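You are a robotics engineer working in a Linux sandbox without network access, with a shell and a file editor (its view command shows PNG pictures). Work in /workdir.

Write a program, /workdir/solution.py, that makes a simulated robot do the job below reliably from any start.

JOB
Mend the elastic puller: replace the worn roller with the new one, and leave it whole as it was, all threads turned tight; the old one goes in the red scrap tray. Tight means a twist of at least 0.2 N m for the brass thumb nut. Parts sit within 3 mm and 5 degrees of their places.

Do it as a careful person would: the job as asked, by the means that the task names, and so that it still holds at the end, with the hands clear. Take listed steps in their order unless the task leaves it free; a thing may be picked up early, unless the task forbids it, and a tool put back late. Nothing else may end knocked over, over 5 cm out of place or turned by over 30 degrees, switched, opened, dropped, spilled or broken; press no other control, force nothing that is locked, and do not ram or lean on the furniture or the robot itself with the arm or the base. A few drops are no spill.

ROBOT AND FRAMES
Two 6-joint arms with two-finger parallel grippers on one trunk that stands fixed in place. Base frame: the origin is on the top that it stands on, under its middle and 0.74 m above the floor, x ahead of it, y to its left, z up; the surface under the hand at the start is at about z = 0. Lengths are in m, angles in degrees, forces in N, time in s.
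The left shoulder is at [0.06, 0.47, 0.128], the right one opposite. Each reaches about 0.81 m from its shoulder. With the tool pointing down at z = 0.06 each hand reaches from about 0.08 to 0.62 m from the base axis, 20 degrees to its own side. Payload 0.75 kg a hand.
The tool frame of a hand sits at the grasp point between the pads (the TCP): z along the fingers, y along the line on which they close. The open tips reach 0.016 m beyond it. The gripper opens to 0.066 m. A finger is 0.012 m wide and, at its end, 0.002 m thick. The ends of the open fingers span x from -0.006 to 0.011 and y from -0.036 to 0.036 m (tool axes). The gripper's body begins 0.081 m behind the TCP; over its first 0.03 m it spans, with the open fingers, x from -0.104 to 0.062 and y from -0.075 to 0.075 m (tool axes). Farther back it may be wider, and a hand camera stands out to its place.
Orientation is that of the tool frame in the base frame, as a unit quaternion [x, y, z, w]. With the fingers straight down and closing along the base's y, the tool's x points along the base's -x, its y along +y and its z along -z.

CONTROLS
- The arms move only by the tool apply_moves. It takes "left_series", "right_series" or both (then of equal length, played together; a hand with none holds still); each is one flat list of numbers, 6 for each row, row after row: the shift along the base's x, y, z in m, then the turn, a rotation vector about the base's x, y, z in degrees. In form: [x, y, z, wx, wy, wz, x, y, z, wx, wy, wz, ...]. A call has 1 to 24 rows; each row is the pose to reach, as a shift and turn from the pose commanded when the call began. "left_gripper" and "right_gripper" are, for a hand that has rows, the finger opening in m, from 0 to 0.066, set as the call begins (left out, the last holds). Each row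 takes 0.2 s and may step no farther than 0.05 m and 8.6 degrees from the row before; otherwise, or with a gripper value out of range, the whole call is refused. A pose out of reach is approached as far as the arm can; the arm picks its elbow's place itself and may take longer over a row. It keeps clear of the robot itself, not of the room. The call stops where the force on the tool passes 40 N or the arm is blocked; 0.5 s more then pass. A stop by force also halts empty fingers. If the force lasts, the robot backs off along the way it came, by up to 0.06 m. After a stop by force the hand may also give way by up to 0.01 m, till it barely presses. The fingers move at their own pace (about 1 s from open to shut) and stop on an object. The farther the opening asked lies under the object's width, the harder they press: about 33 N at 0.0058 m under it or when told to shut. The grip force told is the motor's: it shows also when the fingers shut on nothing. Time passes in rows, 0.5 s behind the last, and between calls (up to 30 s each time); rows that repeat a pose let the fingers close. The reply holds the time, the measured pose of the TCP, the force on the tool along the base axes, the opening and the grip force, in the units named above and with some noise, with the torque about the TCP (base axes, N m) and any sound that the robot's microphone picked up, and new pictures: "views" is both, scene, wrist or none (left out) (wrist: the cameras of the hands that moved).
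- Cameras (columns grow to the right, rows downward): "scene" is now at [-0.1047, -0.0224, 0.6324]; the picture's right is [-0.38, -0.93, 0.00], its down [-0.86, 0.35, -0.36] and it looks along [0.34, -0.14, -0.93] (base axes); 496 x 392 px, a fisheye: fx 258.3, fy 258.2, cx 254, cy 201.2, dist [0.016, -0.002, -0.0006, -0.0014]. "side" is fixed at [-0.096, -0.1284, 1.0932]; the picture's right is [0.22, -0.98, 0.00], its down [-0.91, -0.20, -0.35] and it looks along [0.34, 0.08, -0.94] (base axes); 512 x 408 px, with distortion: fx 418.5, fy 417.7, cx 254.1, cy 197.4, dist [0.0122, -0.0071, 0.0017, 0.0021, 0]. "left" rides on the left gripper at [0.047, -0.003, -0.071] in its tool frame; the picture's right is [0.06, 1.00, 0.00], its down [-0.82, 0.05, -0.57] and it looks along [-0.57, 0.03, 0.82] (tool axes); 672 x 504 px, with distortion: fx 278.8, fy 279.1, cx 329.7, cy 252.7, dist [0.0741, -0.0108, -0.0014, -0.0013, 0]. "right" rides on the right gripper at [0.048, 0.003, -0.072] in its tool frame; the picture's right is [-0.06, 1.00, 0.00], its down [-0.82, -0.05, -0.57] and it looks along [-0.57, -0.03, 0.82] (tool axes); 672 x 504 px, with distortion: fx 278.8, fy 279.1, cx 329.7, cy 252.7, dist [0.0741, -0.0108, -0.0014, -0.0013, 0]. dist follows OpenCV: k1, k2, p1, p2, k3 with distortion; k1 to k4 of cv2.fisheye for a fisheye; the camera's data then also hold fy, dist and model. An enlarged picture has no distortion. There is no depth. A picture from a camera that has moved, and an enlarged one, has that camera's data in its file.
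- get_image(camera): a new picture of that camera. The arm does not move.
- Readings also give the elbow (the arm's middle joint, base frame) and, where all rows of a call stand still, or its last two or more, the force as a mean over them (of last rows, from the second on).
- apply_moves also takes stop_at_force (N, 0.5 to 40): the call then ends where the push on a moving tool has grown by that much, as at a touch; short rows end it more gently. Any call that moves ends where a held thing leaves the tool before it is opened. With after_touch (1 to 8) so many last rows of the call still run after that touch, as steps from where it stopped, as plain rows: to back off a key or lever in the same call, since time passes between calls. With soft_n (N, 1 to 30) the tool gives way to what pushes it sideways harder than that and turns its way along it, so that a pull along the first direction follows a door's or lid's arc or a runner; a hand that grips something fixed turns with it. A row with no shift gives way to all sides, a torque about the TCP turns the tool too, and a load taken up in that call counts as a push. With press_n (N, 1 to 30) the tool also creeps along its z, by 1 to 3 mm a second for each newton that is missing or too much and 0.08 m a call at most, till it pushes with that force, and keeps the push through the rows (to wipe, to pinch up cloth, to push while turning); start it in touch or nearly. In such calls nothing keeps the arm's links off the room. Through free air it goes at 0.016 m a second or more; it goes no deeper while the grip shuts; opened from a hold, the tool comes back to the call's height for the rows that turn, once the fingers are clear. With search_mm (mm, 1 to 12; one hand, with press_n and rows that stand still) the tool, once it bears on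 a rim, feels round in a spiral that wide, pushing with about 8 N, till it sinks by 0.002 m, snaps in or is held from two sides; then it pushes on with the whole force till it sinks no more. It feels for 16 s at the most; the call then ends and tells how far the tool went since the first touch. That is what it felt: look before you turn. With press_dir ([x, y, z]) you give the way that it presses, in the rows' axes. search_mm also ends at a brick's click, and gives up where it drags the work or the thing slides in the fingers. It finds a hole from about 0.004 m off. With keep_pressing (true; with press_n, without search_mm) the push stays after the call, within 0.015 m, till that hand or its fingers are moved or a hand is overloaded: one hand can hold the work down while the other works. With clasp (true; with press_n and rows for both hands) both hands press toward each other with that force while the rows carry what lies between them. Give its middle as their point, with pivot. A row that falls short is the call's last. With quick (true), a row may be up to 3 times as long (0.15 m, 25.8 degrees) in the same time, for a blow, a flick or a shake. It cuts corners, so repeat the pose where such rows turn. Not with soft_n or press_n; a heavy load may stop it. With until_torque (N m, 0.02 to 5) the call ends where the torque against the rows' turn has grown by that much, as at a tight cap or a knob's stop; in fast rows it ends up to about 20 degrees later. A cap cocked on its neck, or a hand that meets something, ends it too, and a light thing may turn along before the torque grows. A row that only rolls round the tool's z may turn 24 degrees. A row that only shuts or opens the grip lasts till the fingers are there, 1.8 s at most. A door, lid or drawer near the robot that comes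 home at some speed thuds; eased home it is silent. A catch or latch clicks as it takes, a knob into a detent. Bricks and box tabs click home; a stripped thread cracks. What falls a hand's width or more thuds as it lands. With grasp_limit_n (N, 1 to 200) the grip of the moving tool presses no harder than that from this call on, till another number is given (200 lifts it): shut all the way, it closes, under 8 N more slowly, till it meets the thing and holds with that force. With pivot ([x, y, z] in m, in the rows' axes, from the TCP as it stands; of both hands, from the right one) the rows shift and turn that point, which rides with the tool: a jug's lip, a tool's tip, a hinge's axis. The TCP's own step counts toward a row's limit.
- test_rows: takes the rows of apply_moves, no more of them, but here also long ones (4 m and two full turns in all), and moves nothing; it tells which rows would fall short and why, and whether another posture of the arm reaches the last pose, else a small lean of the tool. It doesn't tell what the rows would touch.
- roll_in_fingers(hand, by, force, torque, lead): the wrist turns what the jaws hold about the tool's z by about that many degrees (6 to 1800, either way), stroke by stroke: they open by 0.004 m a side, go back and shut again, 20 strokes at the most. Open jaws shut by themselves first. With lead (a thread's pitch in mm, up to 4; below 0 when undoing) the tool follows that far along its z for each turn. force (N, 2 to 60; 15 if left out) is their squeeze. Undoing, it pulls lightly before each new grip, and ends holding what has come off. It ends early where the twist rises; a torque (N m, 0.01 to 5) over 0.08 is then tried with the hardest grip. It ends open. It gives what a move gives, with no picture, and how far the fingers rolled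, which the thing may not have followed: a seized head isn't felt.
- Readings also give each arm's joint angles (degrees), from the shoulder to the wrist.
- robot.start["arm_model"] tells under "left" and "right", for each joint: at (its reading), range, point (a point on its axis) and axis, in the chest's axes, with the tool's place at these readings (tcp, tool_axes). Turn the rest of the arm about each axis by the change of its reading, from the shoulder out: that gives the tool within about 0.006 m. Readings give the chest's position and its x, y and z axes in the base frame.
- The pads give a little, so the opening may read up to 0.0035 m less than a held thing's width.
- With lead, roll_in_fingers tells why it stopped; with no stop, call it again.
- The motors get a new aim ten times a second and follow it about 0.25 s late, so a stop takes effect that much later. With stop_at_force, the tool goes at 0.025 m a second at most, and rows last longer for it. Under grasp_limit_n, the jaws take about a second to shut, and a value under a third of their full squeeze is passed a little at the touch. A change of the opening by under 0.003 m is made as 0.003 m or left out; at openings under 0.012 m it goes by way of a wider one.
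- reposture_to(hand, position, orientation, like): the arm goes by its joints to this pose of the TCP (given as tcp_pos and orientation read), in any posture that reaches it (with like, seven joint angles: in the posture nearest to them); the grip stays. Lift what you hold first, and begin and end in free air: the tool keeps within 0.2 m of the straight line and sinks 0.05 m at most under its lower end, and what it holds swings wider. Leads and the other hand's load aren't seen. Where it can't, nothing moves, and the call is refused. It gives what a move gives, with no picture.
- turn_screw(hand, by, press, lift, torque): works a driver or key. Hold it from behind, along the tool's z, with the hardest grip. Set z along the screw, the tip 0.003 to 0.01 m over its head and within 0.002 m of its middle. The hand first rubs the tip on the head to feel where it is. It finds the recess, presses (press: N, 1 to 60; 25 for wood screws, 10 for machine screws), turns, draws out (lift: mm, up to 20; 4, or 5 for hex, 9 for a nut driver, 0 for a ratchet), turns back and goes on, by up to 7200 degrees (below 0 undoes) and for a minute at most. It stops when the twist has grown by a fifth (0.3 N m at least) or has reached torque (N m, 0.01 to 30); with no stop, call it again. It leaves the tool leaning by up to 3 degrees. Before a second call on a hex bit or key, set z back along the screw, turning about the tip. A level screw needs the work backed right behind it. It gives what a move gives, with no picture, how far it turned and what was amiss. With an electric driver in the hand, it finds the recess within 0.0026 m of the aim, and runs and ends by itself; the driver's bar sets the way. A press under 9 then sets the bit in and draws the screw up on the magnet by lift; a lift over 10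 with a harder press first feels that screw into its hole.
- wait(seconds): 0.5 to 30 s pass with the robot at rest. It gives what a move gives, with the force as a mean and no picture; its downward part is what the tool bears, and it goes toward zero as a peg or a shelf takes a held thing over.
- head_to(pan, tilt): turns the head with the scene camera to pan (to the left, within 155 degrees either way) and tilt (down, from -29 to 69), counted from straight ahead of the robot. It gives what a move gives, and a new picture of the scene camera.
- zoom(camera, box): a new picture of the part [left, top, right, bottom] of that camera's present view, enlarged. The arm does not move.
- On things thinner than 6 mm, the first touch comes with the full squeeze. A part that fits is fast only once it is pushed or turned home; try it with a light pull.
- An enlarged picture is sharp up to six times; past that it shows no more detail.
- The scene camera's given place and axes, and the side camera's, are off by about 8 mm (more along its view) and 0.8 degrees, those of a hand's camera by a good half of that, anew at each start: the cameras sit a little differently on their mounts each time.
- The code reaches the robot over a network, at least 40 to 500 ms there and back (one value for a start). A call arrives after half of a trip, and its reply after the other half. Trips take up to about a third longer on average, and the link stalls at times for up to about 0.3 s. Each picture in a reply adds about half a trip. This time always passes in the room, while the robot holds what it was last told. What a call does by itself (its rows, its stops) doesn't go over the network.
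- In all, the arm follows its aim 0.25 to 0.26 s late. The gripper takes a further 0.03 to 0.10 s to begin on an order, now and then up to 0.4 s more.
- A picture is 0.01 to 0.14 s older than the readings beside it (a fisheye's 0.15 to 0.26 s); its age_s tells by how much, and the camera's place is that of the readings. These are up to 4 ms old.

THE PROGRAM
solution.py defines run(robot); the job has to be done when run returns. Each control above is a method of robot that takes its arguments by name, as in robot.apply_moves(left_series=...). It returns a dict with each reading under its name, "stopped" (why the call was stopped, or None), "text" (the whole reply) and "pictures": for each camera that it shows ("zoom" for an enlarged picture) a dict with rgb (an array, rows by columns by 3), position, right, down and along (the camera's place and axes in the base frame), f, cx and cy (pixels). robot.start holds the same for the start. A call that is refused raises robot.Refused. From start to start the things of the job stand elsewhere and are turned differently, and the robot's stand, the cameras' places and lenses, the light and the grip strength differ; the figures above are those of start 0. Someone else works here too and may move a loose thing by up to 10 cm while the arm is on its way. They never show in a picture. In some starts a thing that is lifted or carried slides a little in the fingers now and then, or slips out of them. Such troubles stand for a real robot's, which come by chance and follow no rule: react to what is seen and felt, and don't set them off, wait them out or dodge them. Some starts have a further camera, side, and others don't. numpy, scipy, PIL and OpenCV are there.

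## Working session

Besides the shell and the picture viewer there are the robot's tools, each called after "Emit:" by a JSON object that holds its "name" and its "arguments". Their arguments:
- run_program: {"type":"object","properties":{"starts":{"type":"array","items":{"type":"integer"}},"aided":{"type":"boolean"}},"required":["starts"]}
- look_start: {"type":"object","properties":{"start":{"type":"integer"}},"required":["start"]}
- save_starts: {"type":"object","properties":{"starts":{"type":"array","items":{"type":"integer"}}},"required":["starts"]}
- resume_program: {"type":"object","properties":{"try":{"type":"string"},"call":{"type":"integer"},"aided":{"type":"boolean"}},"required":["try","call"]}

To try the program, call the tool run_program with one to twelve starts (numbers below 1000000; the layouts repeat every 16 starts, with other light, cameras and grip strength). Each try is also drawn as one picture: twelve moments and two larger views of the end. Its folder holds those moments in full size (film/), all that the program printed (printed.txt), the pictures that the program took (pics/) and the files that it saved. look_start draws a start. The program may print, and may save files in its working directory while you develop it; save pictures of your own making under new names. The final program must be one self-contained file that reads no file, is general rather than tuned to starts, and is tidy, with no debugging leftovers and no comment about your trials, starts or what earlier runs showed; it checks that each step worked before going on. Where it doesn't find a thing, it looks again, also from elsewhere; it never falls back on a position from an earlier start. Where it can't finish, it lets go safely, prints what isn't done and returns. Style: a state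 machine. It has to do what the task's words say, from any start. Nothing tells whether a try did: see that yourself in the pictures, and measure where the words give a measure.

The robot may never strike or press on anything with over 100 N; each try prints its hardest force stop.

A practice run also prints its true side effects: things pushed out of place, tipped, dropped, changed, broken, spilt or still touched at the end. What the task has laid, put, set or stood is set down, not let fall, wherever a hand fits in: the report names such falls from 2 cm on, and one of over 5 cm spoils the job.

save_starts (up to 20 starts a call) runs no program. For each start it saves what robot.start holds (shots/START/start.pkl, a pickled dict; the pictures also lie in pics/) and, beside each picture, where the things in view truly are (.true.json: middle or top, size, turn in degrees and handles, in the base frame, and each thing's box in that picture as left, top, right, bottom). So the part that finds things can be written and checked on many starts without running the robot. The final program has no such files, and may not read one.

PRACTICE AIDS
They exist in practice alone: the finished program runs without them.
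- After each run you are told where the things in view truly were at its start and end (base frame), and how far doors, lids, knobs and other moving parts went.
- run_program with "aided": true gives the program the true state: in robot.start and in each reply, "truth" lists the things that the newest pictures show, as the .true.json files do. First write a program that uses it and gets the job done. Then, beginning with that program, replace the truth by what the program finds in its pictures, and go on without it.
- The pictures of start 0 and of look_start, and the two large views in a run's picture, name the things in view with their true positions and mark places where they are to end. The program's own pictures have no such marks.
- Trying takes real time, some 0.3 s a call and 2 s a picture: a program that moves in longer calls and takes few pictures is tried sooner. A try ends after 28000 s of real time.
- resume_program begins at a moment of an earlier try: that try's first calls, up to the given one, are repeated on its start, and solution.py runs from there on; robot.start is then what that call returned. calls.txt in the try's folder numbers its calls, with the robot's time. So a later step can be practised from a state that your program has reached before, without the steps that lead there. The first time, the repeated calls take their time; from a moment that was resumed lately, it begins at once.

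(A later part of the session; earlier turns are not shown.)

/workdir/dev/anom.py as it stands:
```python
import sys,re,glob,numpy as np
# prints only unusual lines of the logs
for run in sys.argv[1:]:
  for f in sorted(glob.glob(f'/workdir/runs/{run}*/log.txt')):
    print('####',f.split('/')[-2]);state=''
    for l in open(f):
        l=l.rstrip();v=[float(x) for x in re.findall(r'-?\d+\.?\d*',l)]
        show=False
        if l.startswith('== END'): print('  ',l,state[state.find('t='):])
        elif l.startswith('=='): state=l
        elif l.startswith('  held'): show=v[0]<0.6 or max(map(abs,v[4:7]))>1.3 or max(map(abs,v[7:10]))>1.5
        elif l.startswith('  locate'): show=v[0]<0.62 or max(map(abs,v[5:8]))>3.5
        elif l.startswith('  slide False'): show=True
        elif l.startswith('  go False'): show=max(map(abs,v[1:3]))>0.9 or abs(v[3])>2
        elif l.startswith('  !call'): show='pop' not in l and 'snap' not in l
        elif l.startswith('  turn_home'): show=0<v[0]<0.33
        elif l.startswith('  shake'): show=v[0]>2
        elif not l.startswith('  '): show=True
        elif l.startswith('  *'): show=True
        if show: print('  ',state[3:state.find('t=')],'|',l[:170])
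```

Emit:
{"name": "run_program", "arguments": {"starts": [17,19,20,21,22,23,24,25,27,28,29,30]}}

```text
start 17: the program ran to its end; ended at 1612 s after 757 calls; force stops 0; side effects: none; picture: runs/022_start17/film.png
truly, at the start (base frame, m): new roller middle [0.345, 0.016, 0.013], turned -22.0 degrees; side flange middle [0.295, -0.11, 0.098], turned -90.0 degrees; bearing bridge middle [0.295, -0.11, 0.111], turned -90.0 degrees; brass thumb nut middle [0.295, -0.056, 0.125], turned -90.0 degrees; brass thumb nut middle [0.295, -0.164, 0.125], turned -90.0 degrees; hand wheel middle [0.295, -0.11, 0.128], turned -90.0 degrees; worn roller middle [0.295, -0.11, 0.079], turned -90.0 degrees; red scrap tray top [0.172, -0.095, 0.004], turned 27.0 degrees; steel thumb nut middle [0.285, 0.1, 0.012], turned -90.0 degrees; steel thumb nut middle [0.23, 0.1, 0.012], turned -90.0 degrees; ceramic spacer middle [0.285, 0.16, 0.014], turned -90.0 degrees; ceramic spacer middle [0.23, 0.16, 0.014], turned -90.0 degrees; insulating plate middle [0.36, 0.125, 0.011], turned -90.0 degrees; scrap tray middle [0.172, -0.095, 0.015], turned 27.0 degrees; elastic puller leaflet middle [0.521, -0.273, 0.133], turned -93.0 degrees; cup die leaflet middle [0.554, 0.285, 0.133], turned -90.0 degrees
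truly, at the end (base frame, m): new roller middle [0.295, -0.11, 0.079], turned 0.0 degrees; side flange middle [0.295, -0.11, 0.098], turned -82.0 degrees; bearing bridge middle [0.295, -0.11, 0.111], turned -90.0 degrees; brass thumb nut middle [0.295, -0.056, 0.125], turned 128.0 degrees; brass thumb nut middle [0.295, -0.164, 0.125], turned 17.0 degrees; hand wheel middle [0.295, -0.11, 0.128], turned -150.0 degrees; worn roller middle [0.174, -0.091, 0.017], turned -4.0 degrees; red scrap tray top [0.172, -0.095, 0.004], turned 27.0 degrees; cartridge heater middle [0.308, 0.425, 0.03], turned -90.0 degrees; cartridge heater middle [0.272, 0.425, 0.03], turned -90.0 degrees; cartridge heater middle [0.236, 0.425, 0.03], turned -90.0 degrees; elastic puller leaflet middle [0.521, -0.273, 0.133], turned -93.0 degrees; scrap tray middle [0.172, -0.095, 0.015], turned 27.0 degrees; cup die leaflet middle [0.554, 0.285, 0.133], turned -90.0 degrees; ceramic spacer middle [0.285, 0.16, 0.014], turned -90.0 degrees

start 19: the program ran to its end; ended at 1449 s after 804 calls; force stops 0; side effects: none; picture: runs/022_start19/film.png
truly, at the start (base frame, m): new roller middle [0.25, -0.121, 0.013], turned -29.0 degrees; side flange middle [0.345, -0.11, 0.098], turned -90.0 degrees; bearing bridge middle [0.345, -0.11, 0.111], turned -90.0 degrees; brass thumb nut middle [0.345, -0.056, 0.125], turned -90.0 degrees; brass thumb nut middle [0.345, -0.164, 0.125], turned -90.0 degrees; hand wheel middle [0.345, -0.11, 0.128], turned -90.0 degrees; worn roller middle [0.345, -0.11, 0.079], turned -90.0 degrees; red scrap tray top [0.378, -0.305, 0.004], turned 67.0 degrees; cartridge heater middle [0.358, 0.425, 0.03], turned -90.0 degrees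; cartridge heater middle [0.322, 0.425, 0.03], turned -90.0 degrees; cartridge heater middle [0.286, 0.425, 0.03], turned -90.0 degrees; scrap tray middle [0.378, -0.305, 0.015], turned 67.0 degrees; elastic puller leaflet middle [0.605, -0.264, 0.133], turned -90.0 degrees; cup die leaflet middle [0.604, 0.285, 0.133], turned -90.0 degrees; ceramic spacer middle [0.335, 0.16, 0.014], turned -90.0 degrees; ceramic spacer middle [0.28, 0.16, 0.014], turned -90.0 degrees
truly, at the end (base frame, m): new roller middle [0.345, -0.11, 0.079], turned 180.0 degrees; side flange middle [0.345, -0.11, 0.098], turned -89.0 degrees; bearing bridge middle [0.345, -0.111, 0.111], turned -90.0 degrees; brass thumb nut middle [0.345, -0.056, 0.125], turned 128.0 degrees; brass thumb nut middle [0.345, -0.164, 0.125], turned 139.0 degrees; hand wheel middle [0.345, -0.11, 0.128], turned -90.0 degrees; worn roller middle [0.38, -0.306, 0.017], turned -98.0 degrees; red scrap tray top [0.378, -0.305, 0.004], turned 67.0 degrees; cartridge heater middle [0.358, 0.425, 0.03], turned -90.0 degrees; cartridge heater middle [0.322, 0.425, 0.03], turned -90.0 degrees; cartridge heater middle [0.286, 0.425, 0.03], turned -90.0 degrees; scrap tray middle [0.378, -0.305, 0.015], turned 67.0 degrees; cup die leaflet middle [0.604, 0.285, 0.133], turned -90.0 degrees; elastic puller leaflet middle [0.605, -0.264, 0.133], turned -90.0 degrees; ceramic spacer middle [0.335, 0.16, 0.014], turned -90.0 degrees; ceramic spacer middle [0.28, 0.16, 0.014], turned -90.0 degrees

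start 20: the program ran to its end; ended at 1610 s after 856 calls; force stops 0; side effects: none; picture: runs/022_start20/film.png
truly, at the start (base frame, m): new roller middle [0.21, -0.113, 0.013], turned 128.0 degrees; side flange middle [0.345, -0.11, 0.098], turned -90.0 degrees; bearing bridge middle [0.345, -0.11, 0.111], turned -90.0 degrees; brass thumb nut middle [0.345, -0.056, 0.125], turned -90.0 degrees; brass thumb nut middle [0.345, -0.164, 0.125], turned -90.0 degrees; hand wheel middle [0.345, -0.11, 0.128], turned -90.0 degrees; worn roller middle [0.345, -0.11, 0.079], turned -90.0 degrees; red scrap tray top [0.421, -0.199, 0.004], turned -91.0 degrees; cartridge heater middle [0.358, 0.425, 0.03], turned -90.0 degrees; cartridge heater middle [0.322, 0.425, 0.03], turned -90.0 degrees; cartridge heater middle [0.286, 0.425, 0.03], turned -90.0 degrees; scrap tray middle [0.421, -0.199, 0.015], turned -91.0 degrees; elastic puller leaflet middle [0.589, -0.249, 0.133], turned -92.0 degrees; cup die leaflet middle [0.604, 0.285, 0.133], turned -90.0 degrees; ceramic spacer middle [0.335, 0.16, 0.014], turned -90.0 degrees; ceramic spacer middle [0.28, 0.16, 0.014], turned -90.0 degrees
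truly, at the end (base frame, m): new roller middle [0.345, -0.11, 0.079], turned 91.0 degrees; side flange middle [0.345, -0.11, 0.098], turned -75.0 degrees; bearing bridge middle [0.345, -0.11, 0.111], turned -90.0 degrees; brass thumb nut middle [0.345, -0.056, 0.125], turned -26.0 degrees; brass thumb nut middle [0.345, -0.164, 0.125], turned -56.0 degrees; hand wheel middle [0.345, -0.11, 0.128], turned -89.0 degrees; worn roller middle [0.422, -0.2, 0.017], turned -120.0 degrees; red scrap tray top [0.421, -0.199, 0.004], turned -91.0 degrees; cartridge heater middle [0.358, 0.425, 0.03], turned -90.0 degrees; cartridge heater middle [0.322, 0.425, 0.03], turned -90.0 degrees; cartridge heater middle [0.286, 0.425, 0.03], turned -90.0 degrees; cup die leaflet middle [0.604, 0.285, 0.133], turned -90.0 degrees; scrap tray middle [0.421, -0.199, 0.015], turned -91.0 degrees; elastic puller leaflet middle [0.589, -0.249, 0.133], turned -92.0 degrees; ceramic spacer middle [0.335, 0.16, 0.014], turned -90.0 degrees; ceramic spacer middle [0.28, 0.16, 0.014], turned -90.0 degrees

start 21: the program ran to its end; ended at 1437 s after 822 calls; force stops 0; side effects: none; picture: runs/022_start21/film.png
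truly, at the start (base frame, m): new roller middle [0.211, 0.037, 0.013], turned -50.0 degrees; side flange middle [0.295, -0.11, 0.098], turned -90.0 degrees; bearing bridge middle [0.295, -0.11, 0.111], turned -90.0 degrees; brass thumb nut middle [0.295, -0.056, 0.125], turned -90.0 degrees; brass thumb nut middle [0.295, -0.164, 0.125], turned -90.0 degrees; hand wheel middle [0.295, -0.11, 0.128], turned -90.0 degrees; worn roller middle [0.295, -0.11, 0.079], turned -90.0 degrees; red scrap tray top [0.115, -0.154, 0.004], turned 18.0 degrees; cartridge heater middle [0.308, 0.425, 0.03], turned -90.0 degrees; cartridge heater middle [0.272, 0.425, 0.03], turned -90.0 degrees; cartridge heater middle [0.236, 0.425, 0.03], turned -90.0 degrees; elastic puller leaflet middle [0.491, -0.213, 0.133], turned -86.0 degrees; cup die leaflet middle [0.554, 0.285, 0.133], turned -90.0 degrees; ceramic spacer middle [0.285, 0.16, 0.014], turned -90.0 degrees; ceramic spacer middle [0.23, 0.16, 0.014], turned -90.0 degrees
truly, at the end (base frame, m): new roller middle [0.295, -0.11, 0.079], turned -90.0 degrees; side flange middle [0.295, -0.11, 0.098], turned -73.0 degrees; bearing bridge middle [0.295, -0.11, 0.111], turned -90.0 degrees; brass thumb nut middle [0.295, -0.164, 0.125], turned 130.0 degrees; brass thumb nut middle [0.295, -0.056, 0.125], turned 88.0 degrees; hand wheel middle [0.295, -0.11, 0.128], turned -91.0 degrees; worn roller middle [0.114, -0.152, 0.017], turned -12.0 degrees; red scrap tray top [0.115, -0.154, 0.004], turned 18.0 degrees; cartridge heater middle [0.308, 0.425, 0.03], turned -90.0 degrees; cartridge heater middle [0.272, 0.425, 0.03], turned -90.0 degrees; cartridge heater middle [0.236, 0.425, 0.03], turned -90.0 degrees; elastic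 puller leaflet middle [0.491, -0.213, 0.133], turned -86.0 degrees; scrap tray middle [0.115, -0.154, 0.015], turned 18.0 degrees; cup die leaflet middle [0.554, 0.285, 0.133], turned -90.0 degrees; ceramic spacer middle [0.285, 0.16, 0.014], turned -90.0 degrees; ceramic spacer middle [0.23, 0.16, 0.014], turned -90.0 degrees

start 22: the program ran to its end; ended at 1458 s after 815 calls; force stops 0; side effects: none; picture: runs/022_start22/film.png
truly, at the start (base frame, m): new roller middle [0.191, -0.069, 0.013], turned 155.0 degrees; side flange middle [0.295, -0.11, 0.098], turned -90.0 degrees; bearing bridge middle [0.295, -0.11, 0.111], turned -90.0 degrees; brass thumb nut middle [0.295, -0.056, 0.125], turned -90.0 degrees; brass thumb nut middle [0.295, -0.164, 0.125], turned -90.0 degrees; hand wheel middle [0.295, -0.11, 0.128], turned -90.0 degrees; worn roller middle [0.295, -0.11, 0.079], turned -90.0 degrees; red scrap tray top [0.191, -0.21, 0.004], turned -89.0 degrees; cartridge heater middle [0.308, 0.425, 0.03], turned -90.0 degrees; cartridge heater middle [0.272, 0.425, 0.03], turned -90.0 degrees; elastic puller leaflet middle [0.524, -0.253, 0.133], turned -79.0 degrees; cartridge heater middle [0.236, 0.425, 0.03], turned -90.0 degrees; scrap tray middle [0.191, -0.21, 0.015], turned -89.0 degrees; cup die leaflet middle [0.554, 0.285, 0.133], turned -90.0 degrees; ceramic spacer middle [0.285, 0.16, 0.014], turned -90.0 degrees; ceramic spacer middle [0.23, 0.16, 0.014], turned -90.0 degrees
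truly, at the end (base frame, m): new roller middle [0.295, -0.11, 0.079], turned 1.0 degrees; side flange middle [0.295, -0.11, 0.098], turned -84.0 degrees; bearing bridge middle [0.295, -0.11, 0.111], turned -90.0 degrees; brass thumb nut middle [0.295, -0.056, 0.125], turned 118.0 degrees; brass thumb nut middle [0.295, -0.164, 0.125], turned 44.0 degrees; hand wheel middle [0.295, -0.11, 0.128], turned -91.0 degrees; worn roller middle [0.192, -0.211, 0.017], turned -104.0 degrees; red scrap tray top [0.191, -0.21, 0.004], turned -89.0 degrees; cartridge heater middle [0.308, 0.425, 0.03], turned -90.0 degrees; cartridge heater middle [0.272, 0.425, 0.03], turned -90.0 degrees; cartridge heater middle [0.236, 0.425, 0.03], turned -90.0 degrees; cup die leaflet middle [0.554, 0.285, 0.133], turned -90.0 degrees; scrap tray middle [0.191, -0.21, 0.015], turned -89.0 degrees; elastic puller leaflet middle [0.524, -0.253, 0.133], turned -79.0 degrees; ceramic spacer middle [0.285, 0.16, 0.014], turned -90.0 degrees; ceramic spacer middle [0.23, 0.16, 0.014], turned -90.0 degrees

start 23: the program ran to its end; ended at 1390 s after 805 calls; force stops 0; side effects: none; picture: runs/022_start23/film.png
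truly, at the start (base frame, m): new roller middle [0.145, -0.023, 0.013], turned -51.0 degrees; side flange middle [0.295, -0.11, 0.098], turned -90.0 degrees; bearing bridge middle [0.295, -0.11, 0.111], turned -90.0 degrees; brass thumb nut middle [0.295, -0.056, 0.125], turned -90.0 degrees; brass thumb nut middle [0.295, -0.164, 0.125], turned -90.0 degrees; hand wheel middle [0.295, -0.11, 0.128], turned -90.0 degrees; worn roller middle [0.295, -0.11, 0.079], turned -90.0 degrees; red scrap tray top [0.141, -0.189, 0.004], turned -103.0 degrees; elastic puller leaflet middle [0.526, -0.296, 0.133], turned -92.0 degrees; cartridge heater middle [0.308, 0.425, 0.03], turned -90.0 degrees; cartridge heater middle [0.272, 0.425, 0.03], turned -90.0 degrees; cartridge heater middle [0.236, 0.425, 0.03], turned -90.0 degrees; cup die leaflet middle [0.554, 0.285, 0.133], turned -90.0 degrees; scrap tray middle [0.141, -0.189, 0.015], turned -103.0 degrees; ceramic spacer middle [0.285, 0.16, 0.014], turned -90.0 degrees; ceramic spacer middle [0.23, 0.16, 0.014], turned -90.0 degrees
truly, at the end (base frame, m): new roller middle [0.295, -0.11, 0.079], turned -90.0 degrees; side flange middle [0.295, -0.11, 0.098], turned -64.0 degrees; bearing bridge middle [0.295, -0.11, 0.111], turned -90.0 degrees; brass thumb nut middle [0.295, -0.056, 0.125], turned 130.0 degrees; brass thumb nut middle [0.295, -0.164, 0.125], turned 138.0 degrees; hand wheel middle [0.295, -0.11, 0.128], turned -91.0 degrees; worn roller middle [0.144, -0.19, 0.017], turned -74.0 degrees; red scrap tray top [0.141, -0.189, 0.004], turned -103.0 degrees; cartridge heater middle [0.308, 0.425, 0.03], turned -90.0 degrees; cartridge heater middle [0.272, 0.425, 0.03], turned -90.0 degrees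; cartridge heater middle [0.236, 0.425, 0.03], turned -90.0 degrees; cup die leaflet middle [0.554, 0.285, 0.133], turned -90.0 degrees; elastic puller leaflet middle [0.526, -0.296, 0.133], turned -92.0 degrees; scrap tray middle [0.141, -0.189, 0.015], turned -103.0 degrees; ceramic spacer middle [0.285, 0.16, 0.014], turned -90.0 degrees; ceramic spacer middle [0.23, 0.16, 0.014], turned -90.0 degrees

start 24: the program ran to its end; ended at 1652 s after 904 calls; force stops 0; side effects: none; picture: runs/022_start24/film.png
truly, at the start (base frame, m): new roller middle [0.17, -0.001, 0.013], turned -72.0 degrees; side flange middle [0.345, -0.11, 0.098], turned -90.0 degrees; bearing bridge middle [0.345, -0.11, 0.111], turned -90.0 degrees; brass thumb nut middle [0.345, -0.056, 0.125], turned -90.0 degrees; brass thumb nut middle [0.345, -0.164, 0.125], turned -90.0 degrees; hand wheel middle [0.345, -0.11, 0.128], turned -90.0 degrees; worn roller middle [0.345, -0.11, 0.079], turned -90.0 degrees; red scrap tray top [0.196, -0.232, 0.004], turned -169.0 degrees; cartridge heater middle [0.286, 0.425, 0.03], turned -90.0 degrees; cartridge heater middle [0.322, 0.425, 0.03], turned -90.0 degrees; cartridge heater middle [0.358, 0.425, 0.03], turned -90.0 degrees; scrap tray middle [0.196, -0.232, 0.015], turned -169.0 degrees; elastic puller leaflet middle [0.538, -0.189, 0.133], turned -78.0 degrees; cup die leaflet middle [0.604, 0.285, 0.133], turned -90.0 degrees; ceramic spacer middle [0.28, 0.16, 0.014], turned -90.0 degrees; ceramic spacer middle [0.335, 0.16, 0.014], turned -90.0 degrees
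truly, at the end (base frame, m): new roller middle [0.345, -0.11, 0.079], turned -90.0 degrees; side flange middle [0.345, -0.11, 0.098], turned -47.0 degrees; bearing bridge middle [0.345, -0.11, 0.111], turned -90.0 degrees; brass thumb nut middle [0.345, -0.164, 0.125], turned 123.0 degrees; brass thumb nut middle [0.345, -0.056, 0.125], turned 131.0 degrees; hand wheel middle [0.345, -0.11, 0.128], turned -90.0 degrees; worn roller middle [0.197, -0.231, 0.017], turned -18.0 degrees; red scrap tray top [0.195, -0.232, 0.004], turned -169.0 degrees; cartridge heater middle [0.286, 0.425, 0.03], turned -90.0 degrees; cartridge heater middle [0.322, 0.425, 0.03], turned -90.0 degrees; cartridge heater middle [0.358, 0.425, 0.03], turned -90.0 degrees; scrap tray middle [0.195, -0.232, 0.015], turned -169.0 degrees; elastic puller leaflet middle [0.538, -0.189, 0.133], turned -78.0 degrees; cup die leaflet middle [0.604, 0.285, 0.133], turned -90.0 degrees; ceramic spacer middle [0.28, 0.16, 0.014], turned -90.0 degrees; ceramic spacer middle [0.335, 0.16, 0.014], turned -90.0 degrees

start 25: the program ran to its end; ended at 1444 s after 787 calls; force stops 0; side effects: none; picture: runs/022_start25/film.png
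truly, at the start (base frame, m): new roller middle [0.271, 0.027, 0.013], turned 76.0 degrees; side flange middle [0.345, -0.11, 0.098], turned -90.0 degrees; bearing bridge middle [0.345, -0.11, 0.111], turned -90.0 degrees; brass thumb nut middle [0.345, -0.056, 0.125], turned -90.0 degrees; brass thumb nut middle [0.345, -0.164, 0.125], turned -90.0 degrees; hand wheel middle [0.345, -0.11, 0.128], turned -90.0 degrees; worn roller middle [0.345, -0.11, 0.079], turned -90.0 degrees; red scrap tray top [0.195, -0.135, 0.004], turned -162.0 degrees; cartridge heater middle [0.358, 0.425, 0.03], turned -90.0 degrees; cartridge heater middle [0.322, 0.425, 0.03], turned -90.0 degrees; elastic puller leaflet middle [0.547, -0.304, 0.133], turned -86.0 degrees; cup die leaflet middle [0.604, 0.285, 0.133], turned -90.0 degrees; ceramic spacer middle [0.335, 0.16, 0.014], turned -90.0 degrees; scrap tray middle [0.195, -0.135, 0.015], turned -162.0 degrees; ceramic spacer middle [0.28, 0.16, 0.014], turned -90.0 degrees; insulating plate middle [0.41, 0.125, 0.011], turned -90.0 degrees
truly, at the end (base frame, m): new roller middle [0.345, -0.11, 0.079], turned -180.0 degrees; side flange middle [0.345, -0.11, 0.098], turned -79.0 degrees; bearing bridge middle [0.345, -0.11, 0.111], turned -90.0 degrees; brass thumb nut middle [0.345, -0.056, 0.125], turned 126.0 degrees; brass thumb nut middle [0.345, -0.164, 0.125], turned 129.0 degrees; hand wheel middle [0.345, -0.11, 0.128], turned -164.0 degrees; worn roller middle [0.195, -0.132, 0.017], turned -11.0 degrees; red scrap tray top [0.195, -0.134, 0.004], turned -162.0 degrees; cartridge heater middle [0.358, 0.425, 0.03], turned -90.0 degrees; cartridge heater middle [0.322, 0.425, 0.03], turned -90.0 degrees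; cartridge heater middle [0.286, 0.425, 0.03], turned -90.0 degrees; cup die leaflet middle [0.604, 0.285, 0.133], turned -90.0 degrees; elastic puller leaflet middle [0.547, -0.304, 0.133], turned -86.0 degrees; scrap tray middle [0.195, -0.134, 0.015], turned -162.0 degrees; ceramic spacer middle [0.335, 0.16, 0.014], turned -90.0 degrees; ceramic spacer middle [0.28, 0.16, 0.014], turned -90.0 degrees

start 27: the program ran to its end; ended at 1578 s after 783 calls; force stops 0; side effects: none; picture: runs/022_start27/film.png
truly, at the start (base frame, m): new roller middle [0.183, -0.017, 0.013], turned -24.0 degrees; side flange middle [0.245, -0.16, 0.098], turned -90.0 degrees; bearing bridge middle [0.245, -0.16, 0.111], turned -90.0 degrees; brass thumb nut middle [0.245, -0.106, 0.125], turned -90.0 degrees; brass thumb nut middle [0.245, -0.214, 0.125], turned -90.0 degrees; hand wheel middle [0.245, -0.16, 0.128], turned -90.0 degrees; worn roller middle [0.245, -0.16, 0.079], turned -90.0 degrees; red scrap tray top [0.079, -0.199, 0.004], turned -93.0 degrees; elastic puller leaflet middle [0.434, -0.33, 0.133], turned -92.0 degrees; cartridge heater middle [0.258, 0.375, 0.03], turned -90.0 degrees; cartridge heater middle [0.222, 0.375, 0.03], turned -90.0 degrees; cup die leaflet middle [0.504, 0.235, 0.133], turned -90.0 degrees; cartridge heater middle [0.186, 0.375, 0.03], turned -90.0 degrees; scrap tray middle [0.079, -0.199, 0.015], turned -93.0 degrees; blue-tipped underwire middle [0.42, 0.86, 0.066], turned -90.0 degrees; blue-tipped underwire middle [0.464, 0.86, 0.066], turned -90.0 degrees
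truly, at the end (base frame, m): new roller middle [0.245, -0.16, 0.079], turned 0.0 degrees; side flange middle [0.245, -0.16, 0.098], turned -74.0 degrees; bearing bridge middle [0.245, -0.16, 0.111], turned -90.0 degrees; brass thumb nut middle [0.245, -0.106, 0.125], turned -157.0 degrees; brass thumb nut middle [0.245, -0.214, 0.125], turned 143.0 degrees; hand wheel middle [0.245, -0.16, 0.128], turned -90.0 degrees; worn roller middle [0.078, -0.197, 0.017], turned -63.0 degrees; red scrap tray top [0.079, -0.199, 0.004], turned -93.0 degrees; elastic puller leaflet middle [0.434, -0.33, 0.133], turned -92.0 degrees; cartridge heater middle [0.258, 0.375, 0.03], turned -90.0 degrees; cartridge heater middle [0.222, 0.375, 0.03], turned -90.0 degrees; cup die leaflet middle [0.504, 0.235, 0.133], turned -90.0 degrees; cartridge heater middle [0.186, 0.375, 0.03], turned -90.0 degrees; scrap tray middle [0.079, -0.199, 0.015], turned -93.0 degrees; blue-tipped underwire middle [0.42, 0.86, 0.066], turned -90.0 degrees; blue-tipped underwire middle [0.464, 0.86, 0.066], turned -90.0 degrees

start 28: the program ran to its end; ended at 1521 s after 832 calls; force stops 0; side effects: none; picture: runs/022_start28/film.png
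truly, at the start (base frame, m): new roller middle [0.197, -0.062, 0.013], turned 23.0 degrees; side flange middle [0.345, -0.16, 0.098], turned -90.0 degrees; bearing bridge middle [0.345, -0.16, 0.111], turned -90.0 degrees; brass thumb nut middle [0.345, -0.106, 0.125], turned -90.0 degrees; brass thumb nut middle [0.345, -0.214, 0.125], turned -90.0 degrees; hand wheel middle [0.345, -0.16, 0.128], turned -90.0 degrees; worn roller middle [0.345, -0.16, 0.079], turned -90.0 degrees; red scrap tray top [0.218, -0.206, 0.004], turned -20.0 degrees; cartridge heater middle [0.358, 0.375, 0.03], turned -90.0 degrees; elastic puller leaflet middle [0.538, -0.262, 0.133], turned -99.0 degrees; scrap tray middle [0.218, -0.206, 0.015], turned -20.0 degrees; cup die leaflet middle [0.604, 0.235, 0.133], turned -90.0 degrees; blue-tipped underwire middle [0.304, 0.833, 0.062], turned -50.0 degrees
truly, at the end (base frame, m): new roller middle [0.345, -0.16, 0.079], turned 0.0 degrees; side flange middle [0.345, -0.16, 0.098], turned -106.0 degrees; bearing bridge middle [0.345, -0.16, 0.111], turned -90.0 degrees; brass thumb nut middle [0.345, -0.106, 0.125], turned 140.0 degrees; brass thumb nut middle [0.345, -0.214, 0.125], turned 155.0 degrees; hand wheel middle [0.345, -0.16, 0.128], turned -60.0 degrees; worn roller middle [0.22, -0.205, 0.017], turned -48.0 degrees; red scrap tray top [0.218, -0.206, 0.004], turned -20.0 degrees; cartridge heater middle [0.358, 0.375, 0.03], turned -90.0 degrees; cartridge heater middle [0.322, 0.375, 0.03], turned -90.0 degrees; cartridge heater middle [0.286, 0.375, 0.03], turned -90.0 degrees; scrap tray middle [0.218, -0.206, 0.015], turned -20.0 degrees; elastic puller leaflet middle [0.538, -0.262, 0.133], turned -99.0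 degrees; cup die leaflet middle [0.604, 0.235, 0.133], turned -90.0 degrees; blue-tipped underwire middle [0.304, 0.833, 0.062], turned -50.0 degrees

start 29: the program ran to its end; ended at 1497 s after 816 calls; force stops 0; side effects: none; picture: runs/022_start29/film.png
truly, at the start (base frame, m): new roller middle [0.2, -0.032, 0.013], turned -114.0 degrees; side flange middle [0.295, -0.11, 0.098], turned -90.0 degrees; bearing bridge middle [0.295, -0.11, 0.111], turned -90.0 degrees; brass thumb nut middle [0.295, -0.056, 0.125], turned -90.0 degrees; brass thumb nut middle [0.295, -0.164, 0.125], turned -90.0 degrees; hand wheel middle [0.295, -0.11, 0.128], turned -90.0 degrees; worn roller middle [0.295, -0.11, 0.079], turned -90.0 degrees; red scrap tray top [0.116, -0.198, 0.004], turned -59.0 degrees; cartridge heater middle [0.308, 0.425, 0.03], turned -90.0 degrees; cartridge heater middle [0.272, 0.425, 0.03], turned -90.0 degrees; cartridge heater middle [0.236, 0.425, 0.03], turned -90.0 degrees; elastic puller leaflet middle [0.464, -0.231, 0.133], turned -91.0 degrees; cup die leaflet middle [0.554, 0.285, 0.133], turned -90.0 degrees; ceramic spacer middle [0.285, 0.16, 0.014], turned -90.0 degrees; ceramic spacer middle [0.23, 0.16, 0.014], turned -90.0 degrees; insulating plate middle [0.36, 0.125, 0.011], turned -90.0 degrees
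truly, at the end (base frame, m): new roller middle [0.295, -0.11, 0.079], turned 1.0 degrees; side flange middle [0.295, -0.11, 0.098], turned -90.0 degrees; bearing bridge middle [0.295, -0.11, 0.111], turned -90.0 degrees; brass thumb nut middle [0.295, -0.056, 0.125], turned -87.0 degrees; brass thumb nut middle [0.295, -0.164, 0.125], turned 149.0 degrees; hand wheel middle [0.295, -0.11, 0.128], turned -90.0 degrees; worn roller middle [0.116, -0.198, 0.017], turned -44.0 degrees; red scrap tray top [0.116, -0.197, 0.004], turned -59.0 degrees; cartridge heater middle [0.308, 0.425, 0.03], turned -90.0 degrees; cartridge heater middle [0.272, 0.425, 0.03], turned -90.0 degrees; elastic puller leaflet middle [0.464, -0.231, 0.133], turned -91.0 degrees; cartridge heater middle [0.236, 0.425, 0.03], turned -90.0 degrees; cup die leaflet middle [0.554, 0.285, 0.133], turned -90.0 degrees; scrap tray middle [0.116, -0.197, 0.015], turned -59.0 degrees; ceramic spacer middle [0.285, 0.16, 0.014], turned -90.0 degrees; ceramic spacer middle [0.23, 0.16, 0.014], turned -90.0 degrees

start 30: the program ran to its end; ended at 1488 s after 814 calls; force stops 0; side effects: none; picture: runs/022_start30/film.png
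truly, at the start (base frame, m): new roller middle [0.245, -0.224, 0.013], turned -55.0 degrees; side flange middle [0.295, -0.11, 0.098], turned -90.0 degrees; bearing bridge middle [0.295, -0.11, 0.111], turned -90.0 degrees; brass thumb nut middle [0.295, -0.056, 0.125], turned -90.0 degrees; brass thumb nut middle [0.295, -0.164, 0.125], turned -90.0 degrees; hand wheel middle [0.295, -0.11, 0.128], turned -90.0 degrees; worn roller middle [0.295, -0.11, 0.079], turned -90.0 degrees; red scrap tray top [0.129, -0.202, 0.004], turned 18.0 degrees; cartridge heater middle [0.308, 0.425, 0.03], turned -90.0 degrees; cartridge heater middle [0.272, 0.425, 0.03], turned -90.0 degrees; cartridge heater middle [0.236, 0.425, 0.03], turned -90.0 degrees; elastic puller leaflet middle [0.531, -0.275, 0.133], turned -81.0 degrees; scrap tray middle [0.129, -0.202, 0.015], turned 18.0 degrees; cup die leaflet middle [0.554, 0.285, 0.133], turned -90.0 degrees; ceramic spacer middle [0.285, 0.16, 0.014], turned -90.0 degrees; ceramic spacer middle [0.23, 0.16, 0.014], turned -90.0 degrees
truly, at the end (base frame, m): new roller middle [0.295, -0.11, 0.079], turned 90.0 degrees; side flange middle [0.295, -0.11, 0.098], turned -75.0 degrees; bearing bridge middle [0.295, -0.111, 0.111], turned -90.0 degrees; brass thumb nut middle [0.295, -0.056, 0.125], turned 116.0 degrees; brass thumb nut middle [0.295, -0.164, 0.125], turned 123.0 degrees; hand wheel middle [0.295, -0.11, 0.128], turned -90.0 degrees; worn roller middle [0.129, -0.201, 0.017], turned -12.0 degrees; red scrap tray top [0.129, -0.202, 0.004], turned 18.0 degrees; cartridge heater middle [0.308, 0.425, 0.03], turned -90.0 degrees; cartridge heater middle [0.272, 0.425, 0.03], turned -90.0 degrees; cartridge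 heater middle [0.236, 0.425, 0.03], turned -90.0 degrees; elastic puller leaflet middle [0.531, -0.275, 0.133], turned -81.0 degrees; scrap tray middle [0.129, -0.202, 0.015], turned 18.0 degrees; cup die leaflet middle [0.554, 0.285, 0.133], turned -90.0 degrees; ceramic spacer middle [0.285, 0.16, 0.014], turned -90.0 degrees; ceramic spacer middle [0.23, 0.16, 0.014], turned -90.0 degrees
```

```bash
cd /workdir; cp -r src /workdir/dev/src_022; python3 dev/anom.py 022 | cut -c1-210
```

```text
#### 022_start17
   409 put_on bridge  |   held 0.85 [ 3.8   0.03 22.24] vs grasp [-0.04 -0.57 -2.82 -0.11  0.03 -0.17] w25.6 n 130/133 lean 0.3
   409 put_on bridge  |   held 0.93 [ 3.76  0.05 22.35] vs grasp [-0.07 -0.53 -2.94 -0.07  0.07 -0.14] w25.6 n 143/146 lean 0.3
   757 report None  | The puller is mended.
   == END 757 setbacks 0 t=1612 real 1816
#### 022_start19
   336 set_down worn roller  |   locate scrap tray 0.89 n70 [  33.16 -196.34   -2.44] d [-2.24 -3.78 -2.44] yaw 67.3
   793 inspect hand wheel  |   locate scrap tray 1.00 n95 [  33.41 -193.64   -3.98] d [-1.47  2.03 -3.98] yaw 67.2
   804 report None  | The puller is mended.
   == END 804 setbacks 0 t=1449 real 1598
#### 022_start20
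   158 take_off left thumb nut  |   go False 13 [1.59 0.9  0.98]
   388 put_on new roller  |   held 0.99 [ 1.62 -0.12 29.47] vs grasp [ 0.47 -0.13 -0.45  0.04 -0.22  4.71] w38.2 n 201/201 lean 0.2
   388 put_on new roller  |   held 0.98 [ 1.61 -0.12 29.5 ] vs grasp [ 0.47 -0.13 -0.48  0.05 -0.19  4.71] w38.2 n 198/198 lean 0.2
   388 put_on new roller  |   shake 3.0 [  2.13   0.38 105.72] F[-1.4 -2.5 -1.2] T0.12 w38.2 g32
   388 put_on new roller  |   shake 6.0 [  2.14   0.28 106.63] F[4.9 5.7 1.6] T0.09 w38.2 g32
   485 pick_up right thumb nut  |   go False 13 [-1.61  0.91 -0.02]
   624 pick_up left thumb nut  |   locate left thumb nut 0.01 n1 [ -25.66 -135.26   -0.03] d [-0.71  3.07 -0.03] yaw 27.9
   624 pick_up left thumb nut  | pick_up: the left thumb nut is not where it was
   856 report None  | The puller is mended.
   == END 856 setbacks 1 t=1609 real 1787
#### 022_start21
   332 set_down worn roller  |   locate scrap tray 0.54 n45 [-180.5   -54.54    0.02] d [-10.67  -3.92   0.02] yaw 108.3
   332 set_down worn roller  | set_down: the scrap tray is not where it was
   381 put_on new roller  |   shake 3.0 [  1.82   0.47 106.22] F[ 2.3  2.5 -0.1] T0.08 w38.4 g33
   403 pick_up flange  |   held 0.54 [ 2.94 -0.26 18.21] vs grasp [0.29 0.09 0.33 0.09 0.29 0.01] w44.4 n 63/63 lean 0.3
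   431 pick_up bridge  |   locate bridge 0.04 n8 [ -23.58 -197.2    -0.03] d [ 1.12  0.55 -0.03] yaw -90.1
   431 pick_up bridge  | pick_up: the bridge is not where it was
   822 report None  | The puller is mended.
   == END 822 setbacks 2 t=1437 real 1692
#### 022_start22
   460 pick_up right thumb nut  |   locate right thumb nut 0.03 n4 [-139.7    -8.03    0.09] d [15.77 -3.36  0.09] yaw 166.2
   460 pick_up right thumb nut  | pick_up: the right thumb nut is not where it was
   764 pick_up hand wheel  |   held 0.58 [ 1.35  0.06 18.69] vs grasp [ 0.06 -0.06 -0.2  -0.47  0.06 -0.  ] w28.3 n 76/84 lean 0.6
   780 put_on hand wheel  |   held 0.57 [ 1.4   0.12 18.58] vs grasp [ 0.12 -0.01 -0.09 -0.47  0.04  0.  ] w28.3 n 74/79 lean 0.6
   780 put_on hand wheel  |   held 0.59 [ 1.5   0.13 18.51] vs grasp [ 0.13  0.09 -0.02 -0.4   0.04  0.  ] w28.3 n 78/75 lean 0.6
   804 inspect hand wheel  |   locate scrap tray 0.95 n98 [-104.4   -98.41   -3.57] d [-1.11  0.55 -3.57] yaw -89.5
   815 report None  | The puller is mended.
   == END 815 setbacks 1 t=1458 real 1665
#### 022_start23
   47 set_down hand wheel  |   locate hand wheel 0.56 n88 [-94.69  18.05   0.16] d [1.31 0.05 0.16] yaw 105.1
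   154 take_off left thumb nut  |   go False 13 [0.58 1.22 1.63]
   389 pick_up flange  |   locate flange 0.05 n4 [86.16 11.05  0.18] d [ 1.23 16.75  0.18] yaw 0.0
   389 pick_up flange  | pick_up: the flange is not where it was
   805 report None  | The puller is mended.
   == END 805 setbacks 1 t=1390 real 1550
#### 022_start24
   392 pick_up flange  |   locate flange 0.06 n5 [-148.72   -9.11    0.18] d [18.29 -4.21  0.18] yaw 15.2
   392 pick_up flange  | pick_up: the flange is not where it was
   454 pick_up bridge  |   !call 468 apply_moves ['stopped in row 5 (right hand): the held thing left the tool; the commanded pose is now the measured one'] stopped in row 5 (right hand): the hel
   454 pick_up bridge  | pick_up: a move was stopped: stopped in row 5 (right hand): the held thing left the tool; the commanded pose is now the measured one
   823 pick_up hand wheel  | pick_up: there is no room to grip the hand wheel
   848 pick_up hand wheel  |   locate hand wheel 0.60 n100 [-94.82  -6.96   0.02] d [ 0.47 -1.42  0.02] yaw 0.0
   848 pick_up hand wheel  |   go False 13 [-1.36  0.88  0.29]
   904 report None  | The puller is mended.
   == END 904 setbacks 3 t=1652 real 1843
#### 022_start25
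   365 set_down worn roller  |   held 0.82 [ 2.26 -0.03 27.85] vs grasp [-0.51 -0.03 -0.32  0.07  0.66  4.02] w38.4 n 148/155 lean 0.7
   365 set_down worn roller  |   held 0.88 [ 2.36 -0.14 27.73] vs grasp [-0.61 -0.14 -0.19 -0.16  0.77  3.57] w38.4 n 159/160 lean 0.8
   787 report None  | The puller is mended.
   == END 787 setbacks 0 t=1444 real 1592
#### 022_start27
   355 put_on new roller  |   shake 3.0 [  1.99   1.81 107.65] F[ 0.3 -2.5 -1.1] T0.11 w38.5 g33
   783 report None  | The puller is mended.
   == END 783 setbacks 0 t=1577 real 1754
#### 022_start28
   271 take_off bridge  |   !call 284 apply_moves ['stopped in row 5 (right hand): the held thing left the tool; the commanded pose is now the measured one'] stopped in row 5 (right hand): the hel
   271 take_off bridge  | take_off: a move was stopped: stopped in row 5 (right hand): the held thing left the tool; the commanded pose is now the measured one
   339 take_off worn roller  |   held 0.97 [ 2.58 -0.13 29.34] vs grasp [-0.35 -0.13 -0.66  0.1   1.04  3.16] w38.2 n 174/177 lean 1.0
   374 set_down worn roller  |   held 0.91 [ 2.56 -0.08 29.31] vs grasp [-0.34 -0.08 -0.64  0.22  0.96  2.98] w38.2 n 164/166 lean 0.9
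   374 set_down worn roller  |   held 0.91 [ 2.63 -0.18 29.1 ] vs grasp [-0.41 -0.18 -0.42  0.05  0.87  3.55] w38.2 n 164/165 lean 0.8
   384 pick_up new roller  |   go False 13 [-0.01  1.08 -0.11]
   832 report None  | The puller is mended.
   == END 832 setbacks 1 t=1521 real 1672
#### 022_start29
   588 screw_on left thumb nut  | screw_on: the thread of the left thumb nut did not catch
   593 recover left thumb nut  |   * SLID
   621 put_on left thumb nut  |   * SLID
   621 put_on left thumb nut  | put_on: the left thumb nut has slid in the fingers
   774 pick_up hand wheel  |   * SLID
   783 put_on hand wheel  |   held 0.59 [ 0.74  0.14 16.63] vs grasp [ 0.04 -0.07  0.15 -0.06 -0.17  0.  ] w27.8 n 87/84 lean 2.3
   816 report None  | The puller is mended.
   == END 816 setbacks 2 t=1496 real 1712
#### 022_start30
   590 pick_up left thumb nut  |   locate left thumb nut 0.04 n4 [-149.57   20.64    0.04] d [  5.3  -10.09   0.04] yaw 118.2
   590 pick_up left thumb nut  | pick_up: the left thumb nut is not where it was
   814 report None  | The puller is mended.
   == END 814 setbacks 1 t=1488 real 1659
```

```bash
cd /workdir; ls; wc -l src/*; cat build.sh; ls runs | tail -5
```

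```text
build.sh
dev
mont.py
pics
runs
shots
solution.py
src
start0
  171 src/10_geometry.py
  140 src/20_models.py
  186 src/30_vision.py
  313 src/40_arm.py
  250 src/50_scene.py
  630 src/60_job.py
 1690 total
#!/bin/bash
# build.sh final | build.sh dev [RESUME tuple] [STOP list] [extra file]
cd /workdir
if [ "$1" = final ]; then cat src/*.py > solution.py
else (cat src/*.py dev/hooks.py; echo "RESUME=${2:-None}"; echo "STOP=${3:-[]}"; [ -n "$4" ] && cat $4) > solution.py; fi
python3 -m py_compile solution.py && rm -rf __pycache__
022_start25
022_start27
022_start28
022_start29
022_start30
```

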